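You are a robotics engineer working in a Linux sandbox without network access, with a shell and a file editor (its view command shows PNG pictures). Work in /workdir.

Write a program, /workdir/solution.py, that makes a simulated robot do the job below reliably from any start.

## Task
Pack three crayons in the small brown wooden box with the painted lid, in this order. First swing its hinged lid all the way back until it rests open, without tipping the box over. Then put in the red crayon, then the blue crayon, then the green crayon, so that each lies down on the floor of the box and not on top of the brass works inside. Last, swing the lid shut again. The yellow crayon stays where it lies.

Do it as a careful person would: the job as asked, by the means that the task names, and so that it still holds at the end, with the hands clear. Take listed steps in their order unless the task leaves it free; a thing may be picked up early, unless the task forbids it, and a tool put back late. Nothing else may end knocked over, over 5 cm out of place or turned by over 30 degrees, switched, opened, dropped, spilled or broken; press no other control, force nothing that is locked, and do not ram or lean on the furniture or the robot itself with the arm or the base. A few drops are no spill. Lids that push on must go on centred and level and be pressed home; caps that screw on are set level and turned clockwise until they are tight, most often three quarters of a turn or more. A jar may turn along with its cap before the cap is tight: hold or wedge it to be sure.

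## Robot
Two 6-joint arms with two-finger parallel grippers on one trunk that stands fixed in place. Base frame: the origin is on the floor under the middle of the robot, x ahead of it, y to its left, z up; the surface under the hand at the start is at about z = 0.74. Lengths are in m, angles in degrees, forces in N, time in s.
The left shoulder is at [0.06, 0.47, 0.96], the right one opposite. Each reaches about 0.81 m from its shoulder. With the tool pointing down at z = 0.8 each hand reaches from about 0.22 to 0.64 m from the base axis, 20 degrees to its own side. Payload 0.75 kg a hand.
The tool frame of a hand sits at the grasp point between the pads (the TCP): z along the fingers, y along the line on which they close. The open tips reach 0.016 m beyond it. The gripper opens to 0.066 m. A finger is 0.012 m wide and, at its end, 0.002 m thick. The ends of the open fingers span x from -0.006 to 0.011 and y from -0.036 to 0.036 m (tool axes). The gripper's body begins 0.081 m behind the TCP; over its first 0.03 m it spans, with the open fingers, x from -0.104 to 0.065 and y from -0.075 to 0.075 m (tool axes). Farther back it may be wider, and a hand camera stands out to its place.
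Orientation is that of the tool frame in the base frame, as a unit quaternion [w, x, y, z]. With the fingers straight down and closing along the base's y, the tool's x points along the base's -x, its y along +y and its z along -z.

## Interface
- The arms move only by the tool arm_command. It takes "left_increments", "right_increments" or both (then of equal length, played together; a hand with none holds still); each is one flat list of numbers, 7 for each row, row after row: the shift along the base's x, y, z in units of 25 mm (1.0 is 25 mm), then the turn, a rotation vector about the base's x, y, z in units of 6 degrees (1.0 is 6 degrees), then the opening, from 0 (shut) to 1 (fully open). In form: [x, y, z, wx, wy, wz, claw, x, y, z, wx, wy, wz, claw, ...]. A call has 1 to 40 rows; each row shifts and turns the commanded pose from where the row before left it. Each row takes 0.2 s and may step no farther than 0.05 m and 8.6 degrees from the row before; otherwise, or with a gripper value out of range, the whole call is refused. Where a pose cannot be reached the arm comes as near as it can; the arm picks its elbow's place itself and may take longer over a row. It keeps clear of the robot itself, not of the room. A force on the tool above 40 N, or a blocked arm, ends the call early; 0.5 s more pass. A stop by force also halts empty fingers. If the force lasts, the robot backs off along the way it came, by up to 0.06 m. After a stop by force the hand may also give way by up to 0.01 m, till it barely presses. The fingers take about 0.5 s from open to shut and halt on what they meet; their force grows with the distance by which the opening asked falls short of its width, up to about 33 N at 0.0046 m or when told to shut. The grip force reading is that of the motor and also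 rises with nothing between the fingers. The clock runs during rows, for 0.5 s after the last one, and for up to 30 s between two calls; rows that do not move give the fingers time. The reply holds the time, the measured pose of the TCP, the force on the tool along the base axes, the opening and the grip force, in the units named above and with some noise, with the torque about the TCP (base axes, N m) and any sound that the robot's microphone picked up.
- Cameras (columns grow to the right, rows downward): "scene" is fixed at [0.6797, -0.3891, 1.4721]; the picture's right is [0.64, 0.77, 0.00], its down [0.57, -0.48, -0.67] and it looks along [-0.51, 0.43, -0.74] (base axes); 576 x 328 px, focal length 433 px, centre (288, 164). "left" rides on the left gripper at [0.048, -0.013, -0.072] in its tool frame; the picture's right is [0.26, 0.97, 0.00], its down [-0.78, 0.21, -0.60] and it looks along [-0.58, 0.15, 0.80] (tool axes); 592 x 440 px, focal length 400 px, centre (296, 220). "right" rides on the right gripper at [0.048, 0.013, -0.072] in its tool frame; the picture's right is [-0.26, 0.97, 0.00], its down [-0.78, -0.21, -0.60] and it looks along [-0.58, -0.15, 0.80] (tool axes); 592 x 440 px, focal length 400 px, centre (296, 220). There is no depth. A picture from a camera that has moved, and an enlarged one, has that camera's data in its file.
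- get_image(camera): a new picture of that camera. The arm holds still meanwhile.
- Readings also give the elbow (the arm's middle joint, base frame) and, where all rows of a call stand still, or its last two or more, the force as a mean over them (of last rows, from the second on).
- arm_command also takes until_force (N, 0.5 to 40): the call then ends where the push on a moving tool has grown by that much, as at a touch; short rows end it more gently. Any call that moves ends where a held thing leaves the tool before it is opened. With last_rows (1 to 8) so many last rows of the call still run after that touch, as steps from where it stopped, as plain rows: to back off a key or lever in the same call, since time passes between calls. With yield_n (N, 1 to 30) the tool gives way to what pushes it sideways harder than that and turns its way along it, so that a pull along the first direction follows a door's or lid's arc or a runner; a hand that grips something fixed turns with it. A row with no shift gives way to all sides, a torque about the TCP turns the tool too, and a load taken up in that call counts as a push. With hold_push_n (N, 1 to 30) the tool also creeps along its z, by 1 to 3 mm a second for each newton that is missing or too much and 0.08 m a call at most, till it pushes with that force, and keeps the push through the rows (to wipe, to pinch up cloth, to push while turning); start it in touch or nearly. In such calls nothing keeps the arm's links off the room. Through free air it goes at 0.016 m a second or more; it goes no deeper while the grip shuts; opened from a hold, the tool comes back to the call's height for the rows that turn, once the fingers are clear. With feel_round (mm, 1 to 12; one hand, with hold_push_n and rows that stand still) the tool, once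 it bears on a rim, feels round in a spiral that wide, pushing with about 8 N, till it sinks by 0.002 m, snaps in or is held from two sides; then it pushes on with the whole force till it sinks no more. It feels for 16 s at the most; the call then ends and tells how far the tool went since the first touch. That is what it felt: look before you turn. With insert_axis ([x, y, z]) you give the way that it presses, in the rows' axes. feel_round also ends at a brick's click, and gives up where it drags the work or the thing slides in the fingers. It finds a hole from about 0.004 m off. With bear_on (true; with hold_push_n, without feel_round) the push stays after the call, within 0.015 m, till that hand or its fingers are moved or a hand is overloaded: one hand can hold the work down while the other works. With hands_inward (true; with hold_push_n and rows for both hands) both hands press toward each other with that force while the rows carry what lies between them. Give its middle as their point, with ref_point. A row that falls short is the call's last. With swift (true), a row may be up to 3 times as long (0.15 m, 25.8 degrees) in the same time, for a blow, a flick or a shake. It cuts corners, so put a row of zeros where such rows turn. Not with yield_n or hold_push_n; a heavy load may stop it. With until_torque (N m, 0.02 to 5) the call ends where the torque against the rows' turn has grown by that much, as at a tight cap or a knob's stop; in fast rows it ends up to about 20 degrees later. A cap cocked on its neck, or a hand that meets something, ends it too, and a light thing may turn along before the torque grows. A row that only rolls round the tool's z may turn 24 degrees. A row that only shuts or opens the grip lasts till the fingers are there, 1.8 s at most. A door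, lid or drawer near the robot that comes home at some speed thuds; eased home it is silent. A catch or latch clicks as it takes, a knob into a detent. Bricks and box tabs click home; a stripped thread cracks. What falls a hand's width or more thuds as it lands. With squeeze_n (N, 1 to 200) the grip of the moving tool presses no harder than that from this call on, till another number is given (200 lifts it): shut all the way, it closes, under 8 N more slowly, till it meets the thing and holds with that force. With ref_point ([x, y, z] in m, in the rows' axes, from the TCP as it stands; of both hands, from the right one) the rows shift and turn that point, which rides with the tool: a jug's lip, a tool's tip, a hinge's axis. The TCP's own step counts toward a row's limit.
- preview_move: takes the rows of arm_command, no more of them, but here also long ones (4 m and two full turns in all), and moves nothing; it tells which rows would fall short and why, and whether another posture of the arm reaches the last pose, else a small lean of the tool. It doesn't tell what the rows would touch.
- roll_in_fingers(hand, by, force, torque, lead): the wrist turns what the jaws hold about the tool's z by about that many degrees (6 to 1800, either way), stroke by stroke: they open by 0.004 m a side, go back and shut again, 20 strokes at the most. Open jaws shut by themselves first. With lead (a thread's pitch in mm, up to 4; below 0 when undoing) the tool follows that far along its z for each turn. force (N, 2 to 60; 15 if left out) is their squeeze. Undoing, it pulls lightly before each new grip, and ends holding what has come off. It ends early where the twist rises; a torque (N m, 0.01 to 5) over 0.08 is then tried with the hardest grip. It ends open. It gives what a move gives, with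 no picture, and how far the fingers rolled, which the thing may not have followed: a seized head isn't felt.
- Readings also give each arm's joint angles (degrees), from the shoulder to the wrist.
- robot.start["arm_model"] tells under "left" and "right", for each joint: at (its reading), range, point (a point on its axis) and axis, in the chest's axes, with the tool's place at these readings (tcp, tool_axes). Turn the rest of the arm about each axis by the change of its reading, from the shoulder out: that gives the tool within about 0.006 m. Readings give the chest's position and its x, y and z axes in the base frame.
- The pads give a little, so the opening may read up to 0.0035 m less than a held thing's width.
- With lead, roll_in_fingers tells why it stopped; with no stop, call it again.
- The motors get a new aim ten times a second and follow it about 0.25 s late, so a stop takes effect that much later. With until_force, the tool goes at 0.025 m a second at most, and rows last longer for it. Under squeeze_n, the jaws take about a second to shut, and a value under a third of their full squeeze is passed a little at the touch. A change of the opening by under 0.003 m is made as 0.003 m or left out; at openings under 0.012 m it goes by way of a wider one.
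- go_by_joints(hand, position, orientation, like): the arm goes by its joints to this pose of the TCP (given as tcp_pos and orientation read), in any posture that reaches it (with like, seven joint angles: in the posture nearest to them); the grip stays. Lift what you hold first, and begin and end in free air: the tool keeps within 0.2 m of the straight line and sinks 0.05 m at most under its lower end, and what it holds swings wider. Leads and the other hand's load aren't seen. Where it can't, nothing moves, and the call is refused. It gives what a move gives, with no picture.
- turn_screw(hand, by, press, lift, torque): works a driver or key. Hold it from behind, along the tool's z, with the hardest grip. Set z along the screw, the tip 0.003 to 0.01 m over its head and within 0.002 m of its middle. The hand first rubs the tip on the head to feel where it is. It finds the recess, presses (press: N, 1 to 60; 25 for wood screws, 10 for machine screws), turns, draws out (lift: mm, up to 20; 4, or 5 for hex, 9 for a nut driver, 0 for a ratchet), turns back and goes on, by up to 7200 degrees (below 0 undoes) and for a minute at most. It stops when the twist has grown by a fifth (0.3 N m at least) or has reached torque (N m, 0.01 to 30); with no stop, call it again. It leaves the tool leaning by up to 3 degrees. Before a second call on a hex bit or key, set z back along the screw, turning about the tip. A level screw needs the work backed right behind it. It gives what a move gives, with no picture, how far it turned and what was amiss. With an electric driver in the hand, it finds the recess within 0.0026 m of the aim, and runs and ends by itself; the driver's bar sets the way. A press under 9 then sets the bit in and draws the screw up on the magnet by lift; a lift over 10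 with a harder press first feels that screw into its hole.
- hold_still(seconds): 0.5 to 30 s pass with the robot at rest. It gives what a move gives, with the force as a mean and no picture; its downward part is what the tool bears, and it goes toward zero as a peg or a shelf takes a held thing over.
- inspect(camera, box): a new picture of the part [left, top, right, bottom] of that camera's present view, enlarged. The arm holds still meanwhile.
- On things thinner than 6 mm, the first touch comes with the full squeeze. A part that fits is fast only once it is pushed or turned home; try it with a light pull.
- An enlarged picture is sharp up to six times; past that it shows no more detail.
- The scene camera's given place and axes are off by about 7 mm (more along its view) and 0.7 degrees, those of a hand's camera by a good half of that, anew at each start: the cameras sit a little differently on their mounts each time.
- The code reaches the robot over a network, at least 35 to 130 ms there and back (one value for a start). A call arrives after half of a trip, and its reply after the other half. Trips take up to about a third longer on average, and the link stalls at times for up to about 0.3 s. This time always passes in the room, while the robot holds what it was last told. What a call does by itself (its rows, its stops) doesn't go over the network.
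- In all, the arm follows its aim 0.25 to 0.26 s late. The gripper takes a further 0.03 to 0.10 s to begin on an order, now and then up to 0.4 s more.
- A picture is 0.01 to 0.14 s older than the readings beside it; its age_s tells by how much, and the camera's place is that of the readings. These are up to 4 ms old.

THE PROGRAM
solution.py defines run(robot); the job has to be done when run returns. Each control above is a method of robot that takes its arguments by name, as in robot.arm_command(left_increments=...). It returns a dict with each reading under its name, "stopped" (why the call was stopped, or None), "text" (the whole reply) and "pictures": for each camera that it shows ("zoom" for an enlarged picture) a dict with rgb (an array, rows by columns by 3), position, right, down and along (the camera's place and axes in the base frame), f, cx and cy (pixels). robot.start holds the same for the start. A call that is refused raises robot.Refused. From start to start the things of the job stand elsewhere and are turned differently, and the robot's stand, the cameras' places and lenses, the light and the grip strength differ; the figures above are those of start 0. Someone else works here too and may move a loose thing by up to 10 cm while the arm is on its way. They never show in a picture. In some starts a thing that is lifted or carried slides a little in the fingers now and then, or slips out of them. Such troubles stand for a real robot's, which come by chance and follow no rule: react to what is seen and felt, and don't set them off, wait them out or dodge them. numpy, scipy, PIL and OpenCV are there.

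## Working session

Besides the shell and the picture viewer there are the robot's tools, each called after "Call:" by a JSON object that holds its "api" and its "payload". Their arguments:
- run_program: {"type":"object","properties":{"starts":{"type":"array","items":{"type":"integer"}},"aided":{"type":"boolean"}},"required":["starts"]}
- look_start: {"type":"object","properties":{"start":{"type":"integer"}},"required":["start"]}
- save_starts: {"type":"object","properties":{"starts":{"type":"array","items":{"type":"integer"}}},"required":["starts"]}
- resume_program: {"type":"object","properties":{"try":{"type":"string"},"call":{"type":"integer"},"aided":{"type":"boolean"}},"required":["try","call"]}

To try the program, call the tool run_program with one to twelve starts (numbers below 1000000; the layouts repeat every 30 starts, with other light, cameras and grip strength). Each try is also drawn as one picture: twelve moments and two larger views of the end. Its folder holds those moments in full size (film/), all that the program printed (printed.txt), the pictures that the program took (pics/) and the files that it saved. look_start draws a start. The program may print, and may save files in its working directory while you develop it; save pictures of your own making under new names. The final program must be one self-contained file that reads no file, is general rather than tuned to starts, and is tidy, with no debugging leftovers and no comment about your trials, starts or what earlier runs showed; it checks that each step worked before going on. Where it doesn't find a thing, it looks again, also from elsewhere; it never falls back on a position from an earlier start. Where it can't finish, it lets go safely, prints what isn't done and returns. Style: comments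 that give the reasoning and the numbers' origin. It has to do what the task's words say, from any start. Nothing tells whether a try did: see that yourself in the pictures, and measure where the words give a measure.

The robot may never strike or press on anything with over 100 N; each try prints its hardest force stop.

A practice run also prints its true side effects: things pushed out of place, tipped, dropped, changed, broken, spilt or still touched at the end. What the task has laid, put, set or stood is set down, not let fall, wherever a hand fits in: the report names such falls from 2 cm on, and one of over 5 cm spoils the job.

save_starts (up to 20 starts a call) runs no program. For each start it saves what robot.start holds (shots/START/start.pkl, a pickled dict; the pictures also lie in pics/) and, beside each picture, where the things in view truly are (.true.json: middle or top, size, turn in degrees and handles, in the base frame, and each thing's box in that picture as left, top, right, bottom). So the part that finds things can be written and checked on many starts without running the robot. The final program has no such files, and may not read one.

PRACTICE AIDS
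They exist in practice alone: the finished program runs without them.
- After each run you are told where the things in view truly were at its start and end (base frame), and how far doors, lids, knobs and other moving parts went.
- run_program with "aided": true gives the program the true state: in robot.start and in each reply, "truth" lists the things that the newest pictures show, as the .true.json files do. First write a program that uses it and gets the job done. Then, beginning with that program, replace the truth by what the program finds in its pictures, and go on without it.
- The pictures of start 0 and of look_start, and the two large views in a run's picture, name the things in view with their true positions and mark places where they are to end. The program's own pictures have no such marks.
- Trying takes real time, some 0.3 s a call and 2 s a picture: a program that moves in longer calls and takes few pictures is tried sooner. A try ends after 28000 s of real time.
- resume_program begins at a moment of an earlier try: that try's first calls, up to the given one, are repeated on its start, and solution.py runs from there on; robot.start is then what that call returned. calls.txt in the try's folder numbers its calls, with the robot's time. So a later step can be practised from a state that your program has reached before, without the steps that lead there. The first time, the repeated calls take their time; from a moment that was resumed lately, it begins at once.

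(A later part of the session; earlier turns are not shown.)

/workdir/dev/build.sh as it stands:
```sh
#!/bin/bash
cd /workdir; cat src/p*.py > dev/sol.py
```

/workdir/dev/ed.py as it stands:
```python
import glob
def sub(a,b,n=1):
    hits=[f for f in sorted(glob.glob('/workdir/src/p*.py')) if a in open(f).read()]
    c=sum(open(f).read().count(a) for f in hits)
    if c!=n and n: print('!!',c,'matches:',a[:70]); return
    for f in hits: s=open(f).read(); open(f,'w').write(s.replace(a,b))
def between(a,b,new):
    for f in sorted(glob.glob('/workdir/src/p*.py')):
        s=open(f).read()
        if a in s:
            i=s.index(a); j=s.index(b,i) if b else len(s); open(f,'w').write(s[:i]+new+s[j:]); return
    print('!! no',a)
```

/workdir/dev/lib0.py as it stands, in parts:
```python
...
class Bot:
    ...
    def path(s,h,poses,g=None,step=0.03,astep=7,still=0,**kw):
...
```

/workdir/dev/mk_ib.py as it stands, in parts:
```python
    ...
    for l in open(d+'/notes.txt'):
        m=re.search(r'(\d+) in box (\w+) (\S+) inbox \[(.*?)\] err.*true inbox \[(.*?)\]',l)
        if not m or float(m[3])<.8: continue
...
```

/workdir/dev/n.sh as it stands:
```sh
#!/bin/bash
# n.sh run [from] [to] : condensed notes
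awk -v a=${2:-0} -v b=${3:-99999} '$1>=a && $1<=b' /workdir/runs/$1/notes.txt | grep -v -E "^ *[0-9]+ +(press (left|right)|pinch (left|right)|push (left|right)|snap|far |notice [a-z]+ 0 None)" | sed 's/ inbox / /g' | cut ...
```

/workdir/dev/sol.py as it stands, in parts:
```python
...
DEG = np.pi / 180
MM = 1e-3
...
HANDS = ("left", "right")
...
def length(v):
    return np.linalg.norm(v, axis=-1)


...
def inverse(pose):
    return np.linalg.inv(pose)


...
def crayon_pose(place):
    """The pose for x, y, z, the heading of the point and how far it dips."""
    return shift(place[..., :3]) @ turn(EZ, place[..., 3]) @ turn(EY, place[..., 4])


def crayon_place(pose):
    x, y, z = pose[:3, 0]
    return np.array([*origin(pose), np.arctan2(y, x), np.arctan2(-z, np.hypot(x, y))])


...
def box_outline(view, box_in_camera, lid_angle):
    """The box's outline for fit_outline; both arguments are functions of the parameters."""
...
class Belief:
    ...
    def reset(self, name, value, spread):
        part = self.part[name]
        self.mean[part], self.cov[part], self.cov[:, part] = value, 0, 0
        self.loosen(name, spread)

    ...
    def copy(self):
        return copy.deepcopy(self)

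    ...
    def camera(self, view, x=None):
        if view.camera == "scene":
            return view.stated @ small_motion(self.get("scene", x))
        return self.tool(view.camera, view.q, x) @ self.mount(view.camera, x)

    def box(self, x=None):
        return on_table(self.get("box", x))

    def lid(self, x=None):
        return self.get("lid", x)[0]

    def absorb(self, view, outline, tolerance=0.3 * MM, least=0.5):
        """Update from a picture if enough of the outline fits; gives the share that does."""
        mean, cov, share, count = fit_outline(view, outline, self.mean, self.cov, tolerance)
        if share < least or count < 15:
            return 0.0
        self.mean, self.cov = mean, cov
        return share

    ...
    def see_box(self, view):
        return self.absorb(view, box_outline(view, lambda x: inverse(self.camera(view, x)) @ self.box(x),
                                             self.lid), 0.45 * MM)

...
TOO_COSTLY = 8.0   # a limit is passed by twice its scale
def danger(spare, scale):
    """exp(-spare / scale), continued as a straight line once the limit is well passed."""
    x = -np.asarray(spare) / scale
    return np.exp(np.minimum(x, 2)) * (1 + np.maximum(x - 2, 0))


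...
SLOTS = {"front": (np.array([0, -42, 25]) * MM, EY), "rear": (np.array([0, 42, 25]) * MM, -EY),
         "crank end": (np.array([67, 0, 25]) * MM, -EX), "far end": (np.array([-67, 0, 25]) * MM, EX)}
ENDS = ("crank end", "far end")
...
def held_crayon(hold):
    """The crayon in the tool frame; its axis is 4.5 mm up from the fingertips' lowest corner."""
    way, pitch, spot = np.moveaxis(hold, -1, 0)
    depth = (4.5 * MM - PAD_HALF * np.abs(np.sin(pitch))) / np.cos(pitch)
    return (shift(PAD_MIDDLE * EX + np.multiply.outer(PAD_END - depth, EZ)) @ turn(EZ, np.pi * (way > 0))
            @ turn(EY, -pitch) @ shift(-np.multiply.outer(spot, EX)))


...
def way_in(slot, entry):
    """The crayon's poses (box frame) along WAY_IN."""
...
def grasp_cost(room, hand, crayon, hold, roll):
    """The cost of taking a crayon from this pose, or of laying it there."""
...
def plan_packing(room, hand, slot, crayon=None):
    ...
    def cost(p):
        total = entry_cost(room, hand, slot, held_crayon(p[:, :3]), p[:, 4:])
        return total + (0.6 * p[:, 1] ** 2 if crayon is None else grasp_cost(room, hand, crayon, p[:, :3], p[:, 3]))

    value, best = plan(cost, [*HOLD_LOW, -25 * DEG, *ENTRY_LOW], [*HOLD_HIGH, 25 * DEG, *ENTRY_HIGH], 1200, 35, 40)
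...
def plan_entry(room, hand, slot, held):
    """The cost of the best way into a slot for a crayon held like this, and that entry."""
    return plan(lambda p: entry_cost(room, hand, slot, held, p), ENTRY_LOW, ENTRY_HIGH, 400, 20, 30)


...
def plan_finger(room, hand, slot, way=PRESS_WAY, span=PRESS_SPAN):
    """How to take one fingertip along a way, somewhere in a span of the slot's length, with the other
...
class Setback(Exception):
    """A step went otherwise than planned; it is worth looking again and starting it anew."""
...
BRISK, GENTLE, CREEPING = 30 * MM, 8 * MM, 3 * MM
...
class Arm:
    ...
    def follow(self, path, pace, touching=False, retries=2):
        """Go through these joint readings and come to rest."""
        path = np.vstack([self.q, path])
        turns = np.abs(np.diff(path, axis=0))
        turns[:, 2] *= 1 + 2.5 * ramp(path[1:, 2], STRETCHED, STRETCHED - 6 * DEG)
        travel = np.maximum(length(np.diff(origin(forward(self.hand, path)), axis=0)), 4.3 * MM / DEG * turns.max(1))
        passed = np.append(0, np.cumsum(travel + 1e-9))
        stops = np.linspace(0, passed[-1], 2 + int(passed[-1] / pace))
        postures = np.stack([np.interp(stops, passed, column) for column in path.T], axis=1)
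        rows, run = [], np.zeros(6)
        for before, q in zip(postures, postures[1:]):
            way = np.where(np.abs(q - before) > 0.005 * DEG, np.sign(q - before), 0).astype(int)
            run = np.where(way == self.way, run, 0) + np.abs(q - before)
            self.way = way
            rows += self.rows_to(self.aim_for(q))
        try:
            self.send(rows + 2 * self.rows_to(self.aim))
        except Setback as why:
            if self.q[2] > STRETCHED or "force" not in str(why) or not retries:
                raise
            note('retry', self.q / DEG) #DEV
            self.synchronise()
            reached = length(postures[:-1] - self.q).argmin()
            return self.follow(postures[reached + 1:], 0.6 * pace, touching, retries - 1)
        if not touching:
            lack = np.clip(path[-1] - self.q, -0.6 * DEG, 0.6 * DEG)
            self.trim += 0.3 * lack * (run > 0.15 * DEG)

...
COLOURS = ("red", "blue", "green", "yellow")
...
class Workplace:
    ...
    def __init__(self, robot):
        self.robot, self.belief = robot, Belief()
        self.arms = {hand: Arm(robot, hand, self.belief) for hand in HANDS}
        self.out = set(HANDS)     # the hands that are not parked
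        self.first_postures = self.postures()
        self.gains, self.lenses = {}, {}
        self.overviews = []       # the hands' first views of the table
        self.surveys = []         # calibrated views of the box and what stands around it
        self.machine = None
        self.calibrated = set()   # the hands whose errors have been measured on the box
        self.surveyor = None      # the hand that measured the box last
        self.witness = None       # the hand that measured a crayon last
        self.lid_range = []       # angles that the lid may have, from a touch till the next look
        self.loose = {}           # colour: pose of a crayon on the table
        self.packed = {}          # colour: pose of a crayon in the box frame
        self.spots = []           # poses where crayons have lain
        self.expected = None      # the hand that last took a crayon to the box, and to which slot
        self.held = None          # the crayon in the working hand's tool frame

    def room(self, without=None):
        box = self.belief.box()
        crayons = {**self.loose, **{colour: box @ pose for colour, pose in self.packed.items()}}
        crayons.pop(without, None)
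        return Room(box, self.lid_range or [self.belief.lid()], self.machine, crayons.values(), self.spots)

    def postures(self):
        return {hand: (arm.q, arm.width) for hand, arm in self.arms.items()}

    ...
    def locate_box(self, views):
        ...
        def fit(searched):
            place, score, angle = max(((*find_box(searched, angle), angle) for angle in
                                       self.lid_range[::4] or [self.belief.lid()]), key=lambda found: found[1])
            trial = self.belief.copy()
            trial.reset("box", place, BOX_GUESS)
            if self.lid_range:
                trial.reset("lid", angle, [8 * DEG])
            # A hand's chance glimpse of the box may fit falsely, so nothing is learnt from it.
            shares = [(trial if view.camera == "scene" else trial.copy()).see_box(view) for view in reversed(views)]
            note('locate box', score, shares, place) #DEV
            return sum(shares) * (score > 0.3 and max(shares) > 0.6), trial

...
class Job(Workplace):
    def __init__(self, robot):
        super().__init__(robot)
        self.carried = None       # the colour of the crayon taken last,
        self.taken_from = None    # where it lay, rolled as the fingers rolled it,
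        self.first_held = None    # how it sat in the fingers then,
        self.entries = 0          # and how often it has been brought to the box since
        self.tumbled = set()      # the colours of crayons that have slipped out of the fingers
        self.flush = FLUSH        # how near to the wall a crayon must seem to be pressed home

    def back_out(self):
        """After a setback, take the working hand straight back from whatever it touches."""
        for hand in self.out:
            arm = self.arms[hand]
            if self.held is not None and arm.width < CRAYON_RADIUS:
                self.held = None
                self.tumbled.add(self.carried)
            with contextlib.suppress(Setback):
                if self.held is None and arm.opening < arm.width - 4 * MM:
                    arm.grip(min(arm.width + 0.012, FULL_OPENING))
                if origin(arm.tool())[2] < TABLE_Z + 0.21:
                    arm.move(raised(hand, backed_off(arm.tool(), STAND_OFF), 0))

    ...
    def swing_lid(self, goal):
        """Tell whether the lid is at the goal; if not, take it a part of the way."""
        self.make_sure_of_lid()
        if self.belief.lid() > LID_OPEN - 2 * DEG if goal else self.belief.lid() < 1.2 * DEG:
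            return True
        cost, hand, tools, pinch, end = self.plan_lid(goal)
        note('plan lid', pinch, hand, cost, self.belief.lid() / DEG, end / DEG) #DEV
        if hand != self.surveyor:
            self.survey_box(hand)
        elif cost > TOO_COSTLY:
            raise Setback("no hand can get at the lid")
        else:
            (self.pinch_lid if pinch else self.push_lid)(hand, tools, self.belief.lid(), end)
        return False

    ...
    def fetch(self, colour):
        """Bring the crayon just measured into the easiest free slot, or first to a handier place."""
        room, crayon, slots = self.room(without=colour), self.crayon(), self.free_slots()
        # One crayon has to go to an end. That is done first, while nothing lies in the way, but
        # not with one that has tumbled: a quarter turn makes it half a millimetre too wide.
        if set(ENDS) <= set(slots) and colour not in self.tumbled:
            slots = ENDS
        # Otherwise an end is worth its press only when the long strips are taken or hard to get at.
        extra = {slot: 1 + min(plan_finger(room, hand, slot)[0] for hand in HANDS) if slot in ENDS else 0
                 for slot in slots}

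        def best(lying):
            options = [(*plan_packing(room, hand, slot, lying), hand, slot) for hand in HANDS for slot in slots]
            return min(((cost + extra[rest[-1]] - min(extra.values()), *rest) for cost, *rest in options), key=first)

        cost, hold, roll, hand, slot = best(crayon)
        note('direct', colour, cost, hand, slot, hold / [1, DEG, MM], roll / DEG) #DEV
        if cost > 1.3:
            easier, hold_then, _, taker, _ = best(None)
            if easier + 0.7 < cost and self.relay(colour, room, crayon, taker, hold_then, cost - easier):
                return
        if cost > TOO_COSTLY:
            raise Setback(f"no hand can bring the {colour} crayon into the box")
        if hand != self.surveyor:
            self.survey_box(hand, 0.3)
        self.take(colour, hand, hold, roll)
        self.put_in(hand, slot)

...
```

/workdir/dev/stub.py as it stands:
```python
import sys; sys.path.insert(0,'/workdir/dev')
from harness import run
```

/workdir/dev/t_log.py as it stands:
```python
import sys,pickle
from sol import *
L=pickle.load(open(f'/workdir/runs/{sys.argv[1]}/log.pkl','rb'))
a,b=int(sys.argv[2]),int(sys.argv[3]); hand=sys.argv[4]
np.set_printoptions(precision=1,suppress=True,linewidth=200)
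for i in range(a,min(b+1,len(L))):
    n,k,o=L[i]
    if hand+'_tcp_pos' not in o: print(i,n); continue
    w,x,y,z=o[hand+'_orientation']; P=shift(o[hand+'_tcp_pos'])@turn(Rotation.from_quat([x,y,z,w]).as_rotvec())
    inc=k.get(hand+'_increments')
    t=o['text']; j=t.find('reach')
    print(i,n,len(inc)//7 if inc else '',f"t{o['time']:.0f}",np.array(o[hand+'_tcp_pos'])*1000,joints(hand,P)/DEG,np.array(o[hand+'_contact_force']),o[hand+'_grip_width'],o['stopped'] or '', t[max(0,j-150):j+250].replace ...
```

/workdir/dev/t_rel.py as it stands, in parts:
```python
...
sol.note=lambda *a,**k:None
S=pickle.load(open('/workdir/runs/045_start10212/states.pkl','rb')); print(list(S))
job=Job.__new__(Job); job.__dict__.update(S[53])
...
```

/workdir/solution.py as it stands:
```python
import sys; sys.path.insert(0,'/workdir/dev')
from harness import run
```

```bash
cd /workdir; W=150 dev/n.sh 045_start10181 | grep -v -E "track|notice" | sed -n 1,75p | cut -c1-140
```

```text
  9 machine[0.606 -0.334 -0.582]
  9 locate box 2.23 [0.822 0.793 0 0.986] [0.497 0.119 -0.563]
  9 locate box 0.813 [0.822 0.793 0 0.986] [0.494 0.117 -0.396]
  9 ## Done: find the box
  9 plan lid True left 0.596 1.42e-09 55
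 14 machine[0.614 -0.351 -0.582]
 14 plan lid True left 0.318 7.86e-06 55
 26 tab width 0.0384 miss [1.1 -0.8 1] 1.3 F [2.1 -3.4 -0.3]
 34 machine[0.609 -0.381 -0.582]
 34 plan lid False left 0.0628 55.9 100
 42 pushed miss [-1 -1.1 0.8] 0.3 F [-14.2 7 -1.1]
 48 machine[0.611 -0.381 -0.582]
 48 ## Done: open the lid
 56 on table red 1 [-14.9 -325 5 -84.8 -0] err [-3.7 -1.7 0] yaw -1 dip -0/0
 56 direct red 0.853 right far end [-1 -0.442 -29.5] 0.137
 59 hover 1 [-16.5 -325 5 -84.6 -0] err [-5.4 -1.4 0] yaw -1 dip -0/0
 62 down miss [0.7 -1.1 -1.6] 0.3 F [-8.3 -10.6 7]
 63 grip 0.0093 miss [0.6 -0.8 -1.5] 0.3 F [-1.3 0 0.8]
 64 entry 0.875 [1 50 -1.65 46.6]
 69 hold [0.6 -0 -0.1 -0.1 0.7] [-54.9 5.3 131 -89.5 49] err [-1 -4.2 -1.1] yaw -2 dip 49/50 true [-53 6 132] z [94 170]
 70 retry [56.8 57.9 39.4 13 30.6 -17.8]
 72 retry [56.9 57.6 40.2 12.7 29.6 -17.3]
 74 ## Setback: stopped in row 5 (right hand): the force on the tool passed its limit at 40 N (the readings are from after the stop); the co
 75 retry [56.6 54.5 43.1 14.5 27.9 -19.2]
 77 entry 0.857 [0.9 49.6 -2.17 47.2]
 82 hold [-0.1 0.1 0.3 0 -0.2] [-53.5 6.6 132 -90.2 50] err [-1.3 -4.6 -1.1] yaw -3 dip 50/51 true [-52 8 133] z [94 171]
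 83 retry [56.6 57.9 41.4 14.7 28.6 -19.3]
 85 retry [56.8 58 42.2 14.9 27.6 -19.4]
 87 ## Setback: stopped in row 4 (right hand): the force on the tool passed its limit at 40 N (the readings are from after the stop); the co
 88 retry [56.7 55.7 43.9 15.2 26.8 -19.6]
 90 entry 0.85 [0.398 49.7 -1.94 47]
 95 hold [-0 0 -0 0 0.5] [-54.4 5.1 132 -89.8 49.1] err [-1.7 -4.5 -0.1] yaw -3 dip 49/51 true [-52 7 132] z [94 171]
 96 retry [56.7 57.4 41.5 14.3 28.7 -19]
 98 retry [56.7 57.5 42.4 15 27.5 -19.7]
101 hold [0 0 -0 0 -0.1] [-61.9 -3 90.9 -90.4 49.8] err [-1.1 -4.4 -0.1] yaw -2 dip 50/51 true [-60 -2 91] z [53 130]
105   in 0 miss [2.3 0.6 4] 0.5 F [16.7 20.6 -5.9]
105 inserted box [495 109 -27] lid 100.3 /[100] err [2.5 -3.9] -0.8 [-66.5 -12.2 62 -89.8 50.1] err [-1.4 -4.5 -1] yaw -3 dip 50/52 true [-6
114 in box red 0.887 [-65.7 1 45.4 -91.5 28] err [-0.1 -5 2.4] yaw -3 dip 28/24 true [-67 2 43] z [20 67]
128   tip [-66.2 6.6 52.2]
129   tip [-68.8 7.87 52.7]
129   tip [-68.8 7.87 52.7]
130   tip [-68.5 8.36 51.1]
130 press 20
131   tip [-68.6 7.83 49.3]
131 press 20
132   tip [-68.5 7.12 48.2]
132 press 20
133   tip [-68.1 7 46.2]
133 press 20
134   tip [-68.1 7.12 44.6]
134 press 20
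135   tip [-68 6.85 42.7]
135 press 20
136   tip [-68.1 6.9 41]
136 press 20
137   tip [-68.2 6.88 39.4]
137 press 20
138   tip [-68.1 6.82 37.7]
138 press 20
139   tip [-68.2 7.01 35.2]
139 press 20
140   tip [-68.1 7.02 31.3]
140 press 20
141   tip [-67.2 6.82 31.4]
141 press 20
147 in box red 0.814 [-66 -1.3 25.2 -90.8 2.9] err [0.1 -5 0.2] yaw -1 dip 3/0 true [-66 -1 25] z [20 31]
147 ## Done: pack the red crayon
149 on table blue 0.679 [-220 -22.9 5 123 0] err [1.1 -3.1 0] yaw -1 dip 0/0
149 direct blue 0.364 left rear [-0.697 8.51 -35] -0.0717
152 hover 0.778 [-219 -23.1 5 124 0] err [1.4 -3.4 0] yaw -1 dip 0/0
155 down miss [0.8 0.4 -0.8] 0.5 F [5.7 -9 13.3]
156 grip 0.0093 miss [-0.2 0.8 -0.7] 0.7 F [-0.7 -0.9 0.3]
157 entry 0.333 [-0.104 40.7 -29.8 46.8]
162 hold [0.8 0.3 -0.3 0.2 -0.6] [6.4 25.9 128 176 40.9] err [0 -5.2 -0] yaw -22 dip 41/49 true [7 25 128] z [92 163]
164 hold [-0 0.1 0.3 0 -0.6] [-3.1 32.8 85.8 176 41.1] err [0.6 -4.8 -0.2] yaw -22 dip 41/49 true [-3 32 86] z [51 121]
```

```bash
cd /workdir; grep -B4 -A4 "has been moved" runs/045_start10375/notes.txt | grep -v -E "snap|press|notice"| cut -c1-150; for r in runs/045_*; do echo "$r $(for c in red blue green; do grep "in box $c" $r/notes.txt | tail -1 | sed 's/.*true inbox//' | tr '\n' ' '; done)"; done
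```

```text
 13    pinch right 343 [-73 0 90 6 13 -49 -1 88 4 7]
 13 plan lid True left 1.95 0.0108 55
 16   far 0.885 0.875 0
 16 track scene 1 0.875 box [541 65 142] lid 0.1 /[-0] err [23.5 13.3] -0.9
 16 ## Setback: the box has been moved
 16    pinch left 1.12 [7 16 -93 6 1 -11 19 -95 6 5]
 16    pinch right 58.1 [-70 10 -102 5 11 -66 1 -75 4 -2]
 16 plan lid True left 1.42 0.139 55
--
 21    pinch right 80.4 [-71 10 -102 6 13 -63 -3 -83 0 5]
 21 plan lid True left 1.95 0.39 55
 24   far 0.903 0.899 0
 24 track scene 1 0.899 box [538 66 142] lid 0.4 /[-0] err [26.2 15.3] -0.9
 24 ## Setback: the box has been moved
 24    pinch left 1.05 [6 15 -93 6 0 -12 18 -95 6 5]
 24    pinch right 55.6 [-69 9 -84 5 8 -60 -5 -91 3 5]
 24 plan lid True left 1.35 0.405 55
--
 29    pinch right 77.2 [-71 10 -102 6 13 -51 -6 -77 1 11]
 29 plan lid True left 1.92 0.501 55
 32   far 0.919 0.889 0
 32 track scene 1 0.889 box [537 66 142] lid 0.5 /[-0] err [27.1 15.4] -0.9
 32 ## Setback: the box has been moved
 37   far 1.37 0.716 0.707
 37   far 0.953 0.387 0.707
 37   far 0.817 0 0.707
runs/045_start10026  [-67 -2 25] z [20 31]  [-3 41 25] z [20 31]  [1 -41 25] z [20 31] 
runs/045_start10057  [66 -2 25] z [20 31]  [1 -41 25] z [20 31]  [5 40 25] z [20 31] 
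runs/045_start10088  [-66 -2 25] z [20 31]  [-4 40 25] z [20 31]  [4 -42 25] z [20 31] 
runs/045_start10119  [67 -1 25] z [20 31]  [3 -41 25] z [20 31]  [3 42 25] z [20 31] 
runs/045_start10150  [-66 0 25] z [20 31]  [2 38 25] z [20 31]  [5 -42 25] z [20 31] 
runs/045_start10181  [-66 -1 25] z [20 31]  [-2 40 25] z [20 31]  [-5 -42 25] z [20 31] 
runs/045_start10212 
runs/045_start10243  [-66 -3 25] z [20 31]  [-0 40 25] z [20 31]  [-6 -42 25] z [20 31] 
runs/045_start10274  [-66 -1 25] z [20 31]  [1 41 25] z [20 31]  [10 -41 25] z [20 31] 
runs/045_start10307  [-66 -1 25] z [20 31]  [3 -42 25] z [20 31]  [-3 40 25] z [20 31] 
runs/045_start10341  [67 -2 25] z [20 31]  [-1 -40 25] z [20 31]  [4 41 25] z [20 31] 
runs/045_start10375  [67 -2 25] z [20 31]  [5 41 25] z [20 31]  [1 -42 25] z [20 31] 
```

```bash
cd /workdir; awk '$1<=45' runs/045_start10375/notes.txt | grep -E "far |track|locate|Setback"| cut -c1-150; cd dev; python t_log.py 045_start10181 69 76 right 1 | cut -c1-200;  python t_log.py 045_start10181 95 105 right 1 | cut -c1-200
```

```text
  9 locate box 1.04 [0.519 0 0 0.958] [0.586 0.0476 2.43]
  9 locate box 0.231 [0.684 0.684 0 0] [0.712 0.47 2.73]
 13   far 1.87 0.906 0.827
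 13 track left 2 0.827 box [573 59 141] lid 0.0 /[-0] err [-6.1 -0.3] -1.8
 16   far 0.885 0.875 0
 16 track scene 1 0.875 box [541 65 142] lid 0.1 /[-0] err [23.5 13.3] -0.9
 16 ## Setback: the box has been moved
 21   far 1.92 0.857 0
 21 track left 2 0.857 box [570 55 142] lid 0.4 /[-0] err [-6 4.7] -1.0
 24   far 0.903 0.899 0
 24 track scene 1 0.899 box [538 66 142] lid 0.4 /[-0] err [26.2 15.3] -0.9
 24 ## Setback: the box has been moved
 29   far 2.2 0.972 0
 29 track left 2 0.972 box [569 55 142] lid 0.5 /[-0] err [-5.4 5.1] -0.8
 32   far 0.919 0.889 0
 32 track scene 1 0.889 box [537 66 142] lid 0.5 /[-0] err [27.1 15.4] -0.9
 32 ## Setback: the box has been moved
 37   far 1.37 0.716 0.707
 37   far 0.953 0.387 0.707
 37   far 0.817 0 0.707
 37 track left 2 0.783 box [559 57 143] lid 0.3 /[-0] err [4.2 9.2] -0.3
 40 track scene 1 0.889 box [561 57 142] lid 0.5 /[-0] err [2.6 8.1] -0.6
 42 track scene 1 0.884 box [561 57 142] lid 0.6 /[-0] err [2.7 7.9] -0.5
 43 track left 1 0.627 box [563 57 142] lid 0.6 /[-0] err [1.2 7.4] -0.6
69 get_image
70 arm_command 11 t193 [446.4 163.  911.2] [ 56.8  57.9  39.4  13.   30.6 -17.8] [-14.9 -21.6  -2.2] 0.0093 stopped in row 3 (right hand): the force on the tool passed its limit at 40 N (the readings 
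71 go_by_joints  t194 [445.9 163.3 911.7] [ 56.8  57.8  39.4  13.4  30.7 -17.9] [-3.  -1.8 -1.4] 0.0093  
72 arm_command 17 t195 [447.4 162.7 911.2] [ 56.9  57.6  40.2  12.7  29.6 -17.3] [2.1 2.9 0.5] 0.0093 stopped in row 4 (right hand): the force on the tool passed its limit at 40 N (the readings are fr
73 go_by_joints  t196 [447.6 162.2 912.1] [ 56.8  57.5  40.1  12.9  29.8 -17.7] [2.1 2.3 0.7] 0.0093  
74 arm_command 25 t197 [446.4 162.4 909. ] [ 56.8  57.3  41.4  14.1  28.5 -18.9] [-15.3 -23.1  -2.7] 0.0093 stopped in row 5 (right hand): the force on the tool passed its limit at 40 N (the readings 
75 arm_command 10 t198 [446.9 160.2 933.2] [ 56.6  54.5  43.1  14.5  27.9 -19.2] [-20.2 -29.8  -1.3] 0.0093 stopped in row 3 (right hand): the force on the tool passed its limit at 40 N (the readings 
76 go_by_joints  t199 [446.6 160.7 934.1] [ 56.6  54.6  42.7  14.7  28.3 -19.4] [ 6.1 11.6  1.2] 0.0093  
95 get_image
96 arm_command 9 t223 [446.3 161.6 906. ] [ 56.7  57.4  41.5  14.3  28.7 -19. ] [-15.5 -23.   -1.6] 0.0093 stopped in row 4 (right hand): the force on the tool passed its limit at 40 N (the readings a
97 go_by_joints  t224 [446.  162.2 905.6] [ 56.7  57.5  41.5  14.8  28.5 -19.5] [15.8 22.7  1. ] 0.0093  
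98 arm_command 12 t226 [445.7 161.6 900.8] [ 56.7  57.5  42.4  15.   27.5 -19.7] [-11.1 -15.1  -2.1] 0.0093 stopped in row 4 (right hand): the force on the tool passed its limit at 40 N (the readings 
99 go_by_joints  t226 [445.5 161.8 903.1] [ 56.7  57.5  42.   15.   28.  -19.8] [-12.8 -18.6  -1.9] 0.0093  
100 arm_command 17 t230 [436.9 157.9 872.1] [ 57.4  57.   49.3  16.8  20.9 -21.6] [19.4 26.6 -5.4] 0.0093  
101 get_image
102 arm_command 3 t232 [437.9 155.7 870.1] [ 57.3  56.9  49.5  16.   21.2 -20.8] [ 7.6  9.3 -2.1] 0.0093  
103 arm_command 3 t233 [438.  156.  870.8] [ 57.3  56.9  49.4  15.8  21.2 -20.7] [ -8.6 -13.   -2.3] 0.0093  
104 arm_command 3 t234 [437.2 156.9 871. ] [ 57.4  56.9  49.5  16.2  20.8 -20.8] [ 9.2 12.6 -1.4] 0.0093  
105 arm_command 21 t239 [428.9 151.1 843. ] [ 57.7  56.9  55.3  22.6  14.9 -27.9] [16.7 20.6 -5.9] 0.0093  
```

```bash
cd /workdir; cat src/p4_belief.py
```

```text
# ---------------------------------------------------------------------------
# One Kalman estimate of the cameras' and arms' errors and of where things are
# ---------------------------------------------------------------------------

# What is left of an arm's error after constant joint offsets; it fades over
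# about this much joint travel.
STRAY = np.array([1.5 * MM] * 3 + [0.35 * DEG] * 3)
STRAY_TRAVEL = 60 * DEG
BOX_GUESS = [0.02, 0.02, 8 * DEG]   # how far off a search by colour may be


class Belief:
    def __init__(self):
        # The spreads are those that the robot's description gives.
        spreads = {"scene": [7 * MM, 7 * MM, 12 * MM] + [0.6 * DEG] * 3,
                   "box": [0] * 3, "lid": [0], "crayon": [0] * 5}
        for hand in HANDS:
            spreads[hand, "mount"] = [4 * MM] * 3 + [0.35 * DEG] * 3
            spreads[hand, "joints"] = np.array([1, 1, 1.2, 2.5, 2.5, 3]) * DEG
            spreads[hand, "stray"] = STRAY
        ends = np.cumsum([len(spread) for spread in spreads.values()])
        self.part = {name: slice(end - len(spreads[name]), end) for name, end in zip(spreads, ends)}
        self.mean = np.zeros(ends[-1])
        self.cov = np.diag(np.concatenate(list(spreads.values())) ** 2)
        self.last_q = {}
        # The joints' errors tilt the hand by degrees, but leave the fingertips within millimetres.
        for hand in HANDS:
            part = self.part[hand, "joints"]
            slope = tcp_slope(hand, joints(hand, shift([0.4, SHOULDER[hand][1] / 4, 0.9]) @ DOWN)) / (8 * MM)
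            self.cov[part, part] = np.linalg.inv(np.linalg.inv(self.cov[part, part]) + slope @ slope.T)

    def get(self, name, x=None):
        return (self.mean if x is None else x)[self.part[name]]

    def reset(self, name, value, spread):
        part = self.part[name]
        self.mean[part], self.cov[part], self.cov[:, part] = value, 0, 0
        self.loosen(name, spread)

    def loosen(self, name, spread):
        self.cov[self.part[name], self.part[name]] += np.diag(np.square(spread))

    def forget(self, name):
        """Go back to what was known of this part at the start."""
        part = self.part[name]
        self.reset(name, 0, 0 * self.mean[part])
        self.cov[part, part] = Belief().cov[part, part]

    def copy(self):
        return copy.deepcopy(self)

    def adopt(self, other):
        self.mean, self.cov = other.mean, other.cov

    def arm_moved(self, hand, q):
        kept = np.exp(-length(q - self.last_q.get(hand, q)) / STRAY_TRAVEL)
        part, self.last_q[hand] = self.part[hand, "stray"], q
        self.mean[part] *= kept
        self.cov[part] *= kept
        self.cov[:, part] *= kept
        self.loosen((hand, "stray"), STRAY * np.sqrt(1 - kept ** 2))

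    def tool(self, hand, q, x=None):
        """Where the tool truly is at these joint readings."""
        return forward(hand, q + self.get((hand, "joints"), x)) @ small_motion(self.get((hand, "stray"), x))

    def readings(self, hand, tool):
        """The joint readings at which the tool truly is in this pose."""
        stray = small_motion(self.get((hand, "stray")))
        return joints(hand, tool @ inverse(stray)) - self.get((hand, "joints"))

    def mount(self, hand, x=None):
        return nominal_mount(hand) @ small_motion(self.get((hand, "mount"), x))

    def camera(self, view, x=None):
        if view.camera == "scene":
            return view.stated @ small_motion(self.get("scene", x))
        return self.tool(view.camera, view.q, x) @ self.mount(view.camera, x)

    def box(self, x=None):
        return on_table(self.get("box", x))

    def lid(self, x=None):
        return self.get("lid", x)[0]

    def absorb(self, view, outline, tolerance=0.3 * MM, least=0.5):
        """Update from a picture if enough of the outline fits; gives the share that does."""
        mean, cov, share, count = fit_outline(view, outline, self.mean, self.cov, tolerance)
        if share < least or count < 15:
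            return 0.0
        self.mean, self.cov = mean, cov
        return share

    def see_fingers(self, view):
        outline = rigid_outline(view, lambda x: inverse(self.mount(view.camera, x)), finger_edges)
        return self.absorb(view, outline, 0.05 * MM, 0.6)

    def see_box(self, view):
        return self.absorb(view, box_outline(view, lambda x: inverse(self.camera(view, x)) @ self.box(x),
                                             self.lid), 0.45 * MM)

    def see_crayon(self, view, colour, frame=lambda x: np.eye(4), seen=None):
        """The crayon's place counts in the given frame; seen tells which base points show."""
        def pose(x):
            return frame(x) @ crayon_pose(self.get("crayon", x))

        return self.absorb(view, rigid_outline(
            view, lambda x: inverse(self.camera(view, x)) @ pose(x), lambda eye: crayon_edges(colour, eye),
            lambda x, points: seen(carry(pose(x), points)) if seen else True), 0.4 * MM, 0.4)


def mask_fingers(view, mount, opening):
    for finger in both_fingers(np.vstack([FINGER_END, FINGER_WAIST, FINGER_ROOT]), opening):
        view.hide(carry(inverse(mount), finger), 3)


def mask_robot(view, postures, machine):
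    """Mark what the deck, the arms and the sewing machine's blue head cover in a scene picture."""
    to_camera, cube = inverse(view.pose), corners(block((-1, 1), (-1, 1), (-1, 1))) / MM

    def cover(points):
        local = carry(to_camera, points)
        if (local[:, 2] > 0.05).any():
            view.hide(local[local[:, 2] > 0.05], 2)

    cover(lattice(DECK, (8, 20, 2)))
    if machine is not None:
        cover(carry(machine, corners(grown(MACHINE_HEAD, -10 * MM))))
    for hand, (q, _) in postures.items():
        tool = forward(hand, q)
        for finger in both_fingers(np.vstack([FINGER_END, FINGER_ROOT]), FULL_OPENING):
            cover(carry(tool, np.vstack([finger, finger * [1, 0, 1]])))
        for *centre, radius in gripper_spheres(hand):
            cover(carry(tool, centre + 0.85 * radius * cube))
        for end in (SHOULDER[hand], carry(tool, -WRIST_TO_TCP * EZ)):
            cover(np.vstack([spot + 25 * MM * cube for spot in np.linspace(end, elbow(hand, q), 6)]))
```

```bash
cd /workdir; grep -n "ELBOW_KINK =" src/*; for r in runs/04[035]_*; do echo "${r:14} $(grep -m1 'locate box' $r/notes.txt | cut -c16-50) | $(grep -m1 'track scene' $r/notes.txt | sed 's/box.*err//' | cut -c18-)"; done
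```

```text
src/p1_geom.py:91:ELBOW_KINK = 11.226 * DEG
1330 1.75 [0.892 0.801 0.757 0] |  0.801  [6.6 -0] 0.6
2534 1.93 [0.808 0.814 0.86 0.741] |  0.993  [1.1 2.3] 0.1
2835 2.05 [0.947 0.937 0.617 0] |  1.03  [-12.5 -6.3] 0.0
3738 1.98 [0.87 0.845 1 0.83] |  0.889  [0.9 -4.6] 0.3
4039 1.8 [0.708 0.714 0.888 0.836] |  0.75  [-1.2 1.4] 0.1
4340 1.72 [0.98 0.987 1 0.987] |  0.984  [-2.1 -0.9] 0.2
4641 2.42 [0.923 0.923 0.8 0.888] |  0.791  [-4 2.1] -0.1
4942 2.81 [0.808 0.798 0 0.678] |  0.85  [4.5 -2.9] -0.2
5243 1.07 [0 0 0 0] |  0.924  [0.3 -7] -0.1
5544 1.99 [0.98 0.98 0.972 0.937] |  0.966  [-2.2 0.8] 0.1
5845 2.23 [0.894 0.894 0.815 0.938] |  1.1  [-1.4 2.9] -0.5
6146 1.5 [0.56 0.527 0 0.733] |  0  [18 -3.7] 2.4
7527 2.05 [0.972 0.967 0.87 0.952] [0.48 |  1.01  [2 2.9] 0.9
7738 2.31 [1 0.986 0.954 0.941] [0.418 0 |  0.983  [-3.2 0.8] -0.2
7949 2.17 [0.956 0.961 0.929 0.926] [0.3 |  1.04  [-4.2 0.6] -0.4
8130 1.81 [0.772 0.786 0 1] [0.457 0.051 |  0.657  [-1 6.6] 1.2
8341 2.43 [0.978 0.972 0.93 0.861] [0.52 |  0.906  [-2.7 1.2] -0.3
8552 3.01 [0.942 0.959 0.893 1] [0.417 - |  0.948  [0.1 2.2] 1.1
8763 2.28 [0.905 0.905 0 0.834] [0.656 0 |  0.906  [-0.6 1.1] -0.8
8974 2.24 [0.946 0.893 1 0.949] [0.447 0 |  0.991  [8.6 -1.6] 0.3
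9185 1.86 [0.751 0.751 0.844 1] [0.494 0 |  0.765  [-7 -4.2] 0.4
9410 1.35 [0 0.923 0.971 0.906] [0.445 0 |  0  [4.7 -2.9] 0.7
9615 1.46 [0.896 0.886 0.767 0.85] [0.56 |  0.91  [-11.4 -0.8] -0.2
9833 2.48 [0.894 0.906 0.941 0.919] [0.5 |  1.15  [3.2 -8.3] 0.2
10026 2.04 [1 1 0.931 1] [0.495 -0.0158 0 |  0.979  [7.5 -3] 0.3
10057 2.04 [0.94 0.934 0.821 0.822] [0.52 |  0.894  [1.6 -2.3] 0.4
10088 1.81 [0.916 0.916 0.936 0.785] [0.4 |  0.792  [4.2 2.6] -0.7
10119 2.14 [0.956 0.962 0.631 0.806] [0.5 |  0.921  [0.7 2.2] 0.4
10150 2.31 [0.815 0.816 0.759 0] [0.514 - |  0.9  [7.6 -1.3] 0.6
10181 2.23 [0.822 0.793 0 0.986] [0.497 0 |  0.762  [4.3 -1.8] -0.2
10212 2.26 [0.952 0.947 0.802 0.775] [0.5 |  1.09  [-1.8 -1.8] 0.2
10243 2.23 [0.949 0.953 0.899 0.926] [0.5 |  0.962  [3.9 -2.8] -0.0
10274 2.28 [0.868 0.868 0.869 0.717] [0.5 |  1.06  [0.7 4.2] 0.3
10307 2.26 [0.843 0.848 0.821 0.652] [0.5 |  1.04  [-0.6 3.7] 0.5
10341 1.84 [0.892 0.892 0.858 0.844] [0.5 |  0.854  [-5.4 -7.1] -0.2
10375 1.04 [0.519 0 0 0.958] [0.586 0.047 |  0.875  [23.5 13.3] -0.9
```

```bash
cd /workdir/dev; cat > e1.py <<'E'
from ed import *
sub('''        return total + (0.6 * p[:, 1] ** 2 if crayon is None else grasp_cost(room, hand, crayon, p[:, :3], p[:, 3]))
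''','''        if crayon is None:   # pitched farther, the gripper's body would come down into the clutter
            return total + 0.6 * p[:, 1] ** 2 + danger(21 * DEG - np.abs(p[:, 1]), 3 * DEG)
        return total + grasp_cost(room, hand, crayon, p[:, :3], p[:, 3])
''')
sub('''        # One crayon has to go to an end. That is done first, while nothing lies in the way, but
        # not with one that has tumbled: a quarter turn makes it half a millimetre too wide.
        if set(ENDS) <= set(slots) and colour not in self.tumbled:
''','''        # One crayon has to go to an end. That is best done first, while nothing lies in the way.
        if set(ENDS) <= set(slots) and colour not in self.unfit:
''')
sub('''        if cost > TOO_COSTLY:
            raise Setback(f"no hand can bring''','''        if cost > TOO_COSTLY:
            self.unfit.add(colour)
            raise Setback(f"no hand can bring''')
sub('''        self.tumbled = set()      # the colours of crayons that have slipped out of the fingers
''','''        self.unfit = set()        # the colours of crayons that had better not go to an end
''')
sub('''                self.tumbled.add(self.carried)
''','''                self.unfit.add(self.carried)   # tumbled by a quarter turn, it is half a millimetre wider
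''')
sub('''    def see_box(self, view):
        return self.absorb(view, box_outline(view, lambda x: inverse(self.camera(view, x)) @ self.box(x),
                                             self.lid), 0.45 * MM)
''','''    def see_box(self, view, least=0.5):
        return self.absorb(view, box_outline(view, lambda x: inverse(self.camera(view, x)) @ self.box(x),
                                             self.lid), 0.45 * MM, least)
''')
sub('''    def absorb(self, view, outline, tolerance=0.3 * MM, least=0.5):''','''    def absorb(self, view, outline, tolerance, least):''')
sub('''            shares = [(trial if view.camera == "scene" else trial.copy()).see_box(view) for view in reversed(views)]
''','''            shares = [(trial if view.camera == "scene" else trial.copy()).see_box(view, 0.63)
                      for view in reversed(views)]
''')
sub('''            return sum(shares) * (score > 0.3 and max(shares) > 0.6), trial''','''            return sum(shares) * (score > 0.3), trial''')
sub('''            reached = length(postures[:-1] - self.q).argmin()
            return self.follow(postures[reached + 1:], 0.6 * pace, touching, retries - 1)
''','''            reached = length(postures[:-1] - self.q).argmin()
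            # Against friction every try gains ground; against an obstacle it does not.
            stuck = length(path[-1] - self.q) > length(path[-1] - path[0]) - 0.7 * DEG
            return self.follow(postures[reached + 1:], min(pace, max(0.6 * pace, CREEPING)), touching, retries - stuck)
''')
E
python e1.py; ./build.sh; grep -n "tumbled" *.py | grep -v e1.py
cat > t_chain.py <<'E'
"""planning feasibility over layouts with perturbations"""
import pickle,sys,time,glob
import sol
from sol import *
out=[]
def note(*a,**k):
    if a[0]=='direct': out.append(f'{a[1][0]} {a[2]:.1f} {a[3][0]} {a[4][:3]}')
    if a[0]=='relay': out.append(f'(relay {a[1]:.1f})')
sol.note=note
runs={}
for r in sorted(glob.glob('/workdir/runs/04[035]_*')+glob.glob('/workdir/runs/03[79]_*')): runs[int(r.split('start')[1])%30]=r
seed=int(sys.argv[1]); lays=eval(sys.argv[2]); amp=float(sys.argv[3])
class J(Job):
    def park(s,*a): pass
    def picture(s,c): return s.surveys[0]
    def survey_box(s,*a): pass
    def take(s,colour,hand,hold,roll): s.c=colour; s.h=held_crayon(hold)
    def lay_down(s,spot): s.loose[s.c]=spot; s.spots.append(spot)
    def put_in(s,hand,slot):
        del s.loose[s.c]
        cost,e=plan_entry(s.room(),hand,slot,s.h); P=way_in(slot,e)[-1]; p=crayon_place(P); p[4]=0; p[:3]=SLOTS[slot][0]; s.packed[s.c]=crayon_pose(p); out.append(f'>{cost:.1f}')
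        if slot in ENDS: out.append(f'press {min(plan_finger(s.room(s.c),h,slot)[0] for h in HANDS):.1f}')
for n in lays:
    if n not in runs: print(n,'none'); continue
    S=pickle.load(open(runs[n]+'/states.pkl','rb')); rng=np.random.default_rng(seed*100+n)
    d=[d for d in S.values() if d['belief'].lid()>1.6 and not d['lid_range']][0]
    job=J.__new__(J); job.__dict__.update(d); job.unfit=set(); out.clear()
    job.belief.mean[job.belief.part['box']]+=amp*rng.uniform(-1,1,3)*[.01,.01,6*DEG]
    for c in COLOURS[:3]:
        if c not in job.loose: out.append('unseen'); continue
        for k in range(5):
            job.belief.reset('crayon',crayon_place(job.loose[c]),[0]*5)
            try: job.fetch(c)
            except Setback: out.append('FAIL')
            if c in job.packed or out.count('FAIL')>1: break
        out.append('|')
    print(n,' '.join(out),flush=True)
E
export OMP_NUM_THREADS=1; python t_chain.py 0 'range(0,30,2)' 0 > ../tmp/c0.txt & python t_chain.py 0 'range(1,30,2)' 0 > ../tmp/c1.txt; wait; sort -n ../tmp/c0.txt ../tmp/c1.txt
```

```text
sol.py:1890:                self.unfit.add(self.carried)   # tumbled by a quarter turn, it is half a millimetre wider
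0 r 0.4 r far >0.3 press 0.3 | b 0.4 l rea >0.3 | g 0.5 l fro >0.4 |
1 r 9.7 r cra (relay 0.2) r 0.4 l cra >0.4 press 0.5 | b 0.5 l fro >0.4 | g 1.7 l rea (relay 0.6) g 0.4 l rea >0.4 |
2 r 0.4 r far >0.4 press 0.3 | b 0.7 l fro >0.5 | g 0.5 r rea >0.4 |
3 r 292.0 l far (relay 0.4) r 1.8 l far >1.6 press 0.3 | b 0.4 l fro >0.4 | g 1.4 l rea (relay 0.2) g 0.5 l rea >0.5 |
4 r 0.4 r far >0.4 press 0.3 | b 0.4 l rea >0.3 | g 0.5 l fro >0.3 |
5 r 6.6 l far (relay 0.2) r 0.4 l far >0.3 press 0.3 | unseen g 0.5 l fro >0.4 |
6 r 0.4 r far >0.3 press 0.3 | b 1.3 l fro (relay 0.2) b 0.4 r rea >0.3 | g 1.3 l fro >1.2 |
7 r 1.8 l cra (relay 0.6) r 0.4 l cra >0.3 press 0.4 | b 0.5 l fro >0.4 | g 1.1 l rea >0.7 |
8 r 0.4 r far >0.4 press 0.3 | b 0.4 l rea >0.3 | g 0.5 l fro >0.4 |
9 r 1.4 r cra >1.3 press 0.5 | b 3.0 r rea (relay 0.3) b 0.5 r fro >0.4 | g 0.9 r rea >0.6 |
10 r 0.8 r far >0.6 press 0.4 | b 10.1 l fro (relay 0.5) b 0.5 r rea >0.4 | g 1.7 r fro (relay 0.5) g 0.6 r fro >0.5 |
11 r 0.9 r far >0.8 press 0.3 | b 0.4 l rea >0.3 | g 0.8 l fro >0.6 |
12 r 15.2 l cra (relay 0.7) r 1.7 l cra >1.5 press 0.5 | b 0.9 l rea >0.6 | g 0.4 l fro >0.4 |
13 r 0.4 r far >0.4 press 0.3 | b 1.5 r rea (relay 0.2) b 0.4 r rea >0.3 | g 0.4 r fro >0.3 |
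14 r 3.5 r far (relay 0.3) r 0.8 r far >0.6 press 0.5 | b 3.6 r rea (relay 0.5) b 0.4 r rea >0.4 | g 0.7 r fro >0.5 |
15 r 0.6 l cra >0.4 press 0.7 | b 1.0 l rea >0.8 | g 1.0 l fro >1.0 |
16 r 1.3 r far >1.0 press 0.4 | b 1.3 l fro >1.2 | g 0.5 r rea >0.5 |
17 r 1.7 r far >1.4 press 0.6 | b 2.9 r rea (relay 0.5) b 0.5 r fro >0.4 | g 0.5 r rea >0.4 |
18 r 0.6 r cra >0.4 press 0.4 | b 0.7 l fro >0.5 | g 0.4 l rea >0.3 |
19 r 0.7 l cra >0.3 press 0.4 | b 1.2 l rea >0.4 | g 0.9 l fro >0.9 |
20 r 0.4 r far >0.4 press 0.3 | b 1.0 r rea >0.3 | g 2.0 r fro (relay 1.0) g 0.4 r fro >0.3 |
21 r 1.4 l cra (relay 0.2) r 0.6 l cra >0.6 press 0.5 | b 0.4 l fro >0.4 | g 0.5 l rea >0.4 |
22 r 0.9 r cra >0.5 press 0.5 | b 0.4 l rea >0.3 | unseen
23 r 0.6 r far >0.5 press 0.3 | b 3.5 l fro (relay 0.1) b 0.4 r fro >0.4 | g 1.0 r rea >0.4 |
24 r 2.6 r cra (relay 0.2) r 0.4 l far >0.3 press 0.4 | b 0.4 l rea >0.3 | g 0.5 l fro >0.4 |
25 r 11.6 l cra (relay 0.1) r 0.6 l cra >0.5 press 0.4 | b 0.4 l rea >0.3 | g 0.4 l fro >0.3 |
26 r 4.1 l far >1.9 press 0.4 | b 1.5 l fro (relay 0.4) b 0.7 l fro >0.6 | g 1.8 l rea (relay 6.2) >1.7 |
27 r 0.4 r far >0.4 press 0.3 | b 5.9 l fro (relay 0.3) b 0.4 r fro >0.4 | g 0.8 r rea >0.4 |
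28 r 33.0 r cra (relay 0.8) r 0.6 l cra >0.3 press 0.4 | b 0.5 l rea >0.4 | g 1.4 l fro (relay 0.3) g 0.5 l fro >0.3 |
29 r 0.5 r far >0.4 press 0.3 | b 0.4 l rea >0.3 | g 0.5 r fro >0.3 |
```

```bash
cd /workdir/dev; export OMP_NUM_THREADS=1; python t_chain.py 1 'range(30)' 1 > ../tmp/c0.txt & python t_chain.py 2 'range(30)' 1.5 > ../tmp/c1.txt; wait; sort -n ../tmp/c0.txt ../tmp/c1.txt | grep -E "FAIL|[rbg] ([3-9]|[0-9]{2,})\.[0-9] [lr] [a-z]{3} >|relay ([3-9]|[0-9]{2,})\.|press [2-9]"
```

```text
Still running in the background as job /tmp/bash_jobs.1000/8e65d7c0e901 (pid 13115).
```

```bash
cd /workdir/dev; wc -l ../tmp/c0.txt ../tmp/c1.txt; sort -n ../tmp/c0.txt ../tmp/c1.txt | grep -E "FAIL|[rbg] ([3-9]|[0-9]{2,})\.[0-9] [lr] [a-z]{3} >|relay ([3-9]|[0-9]{2,})\.|press [2-9]"; uptime
```

```text
  16 ../tmp/c0.txt
  26 ../tmp/c1.txt
  42 total
 16:38:36 up 12:37,  0 users,  load average: 1.01, 1.23, 1.46
```

```bash
cd /workdir/dev; cat /tmp/bash_jobs.1000/8e65d7c0e901/stderr | tail; ps aux | grep t_chain | head; tail -2 ../tmp/c0.txt ../tmp/c1.txt 2>/dev/null; tail -n 2 ../tmp/c0.txt; free -g; df -h /workdir | tail -1
```

```text
  File "/workdir/dev/sol.py", line 2040, in fetch
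    if easier + 0.7 < cost and self.relay(colour, room, crayon, taker, hold_then, cost - easier):
                               ~~~~~~~~~~^^^^^^^^^^^^^^^^^^^^^^^^^^^^^^^^^^^^^^^^^^^^^^^^^^^^^^^
  File "/workdir/dev/sol.py", line 2053, in relay
    views = self.overviews + [self.picture("scene")]
                              ~~~~~~~~~~~~^^^^^^^^^
  File "/workdir/dev/t_chain.py", line 15, in picture
    def picture(s,c): return s.surveys[0]
                             ^^^^^^^^^
AttributeError: 'J' object has no attribute 'surveys'. Did you mean: 'surveyor'?
agent    13390  0.0  0.0   4320  2668 ?        S    16:39   0:00 grep t_chain
14 r 3.9 r far (relay 0.3) r 0.9 r far >0.6 press 0.6 | b 3.6 r rea (relay 0.5) b 0.4 r rea >0.4 | g 0.9 r fro >0.6 |
15 r 0.6 l cra >0.4 press 0.7 | b 1.0 l rea >0.8 | g 1.1 l fro >1.0 |
               total        used        free      shared  buff/cache   available
Mem:               3           0           2           0           0           3
Swap:              0           0           0
/dev/vda        252G   17G   65G  21% /
```

```bash
cd /workdir; kill -- -$(cat /tmp/bash_jobs.1000/8e65d7c0e901/pid); cp dev/stub.py solution.py
```

```text
(no output)
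```

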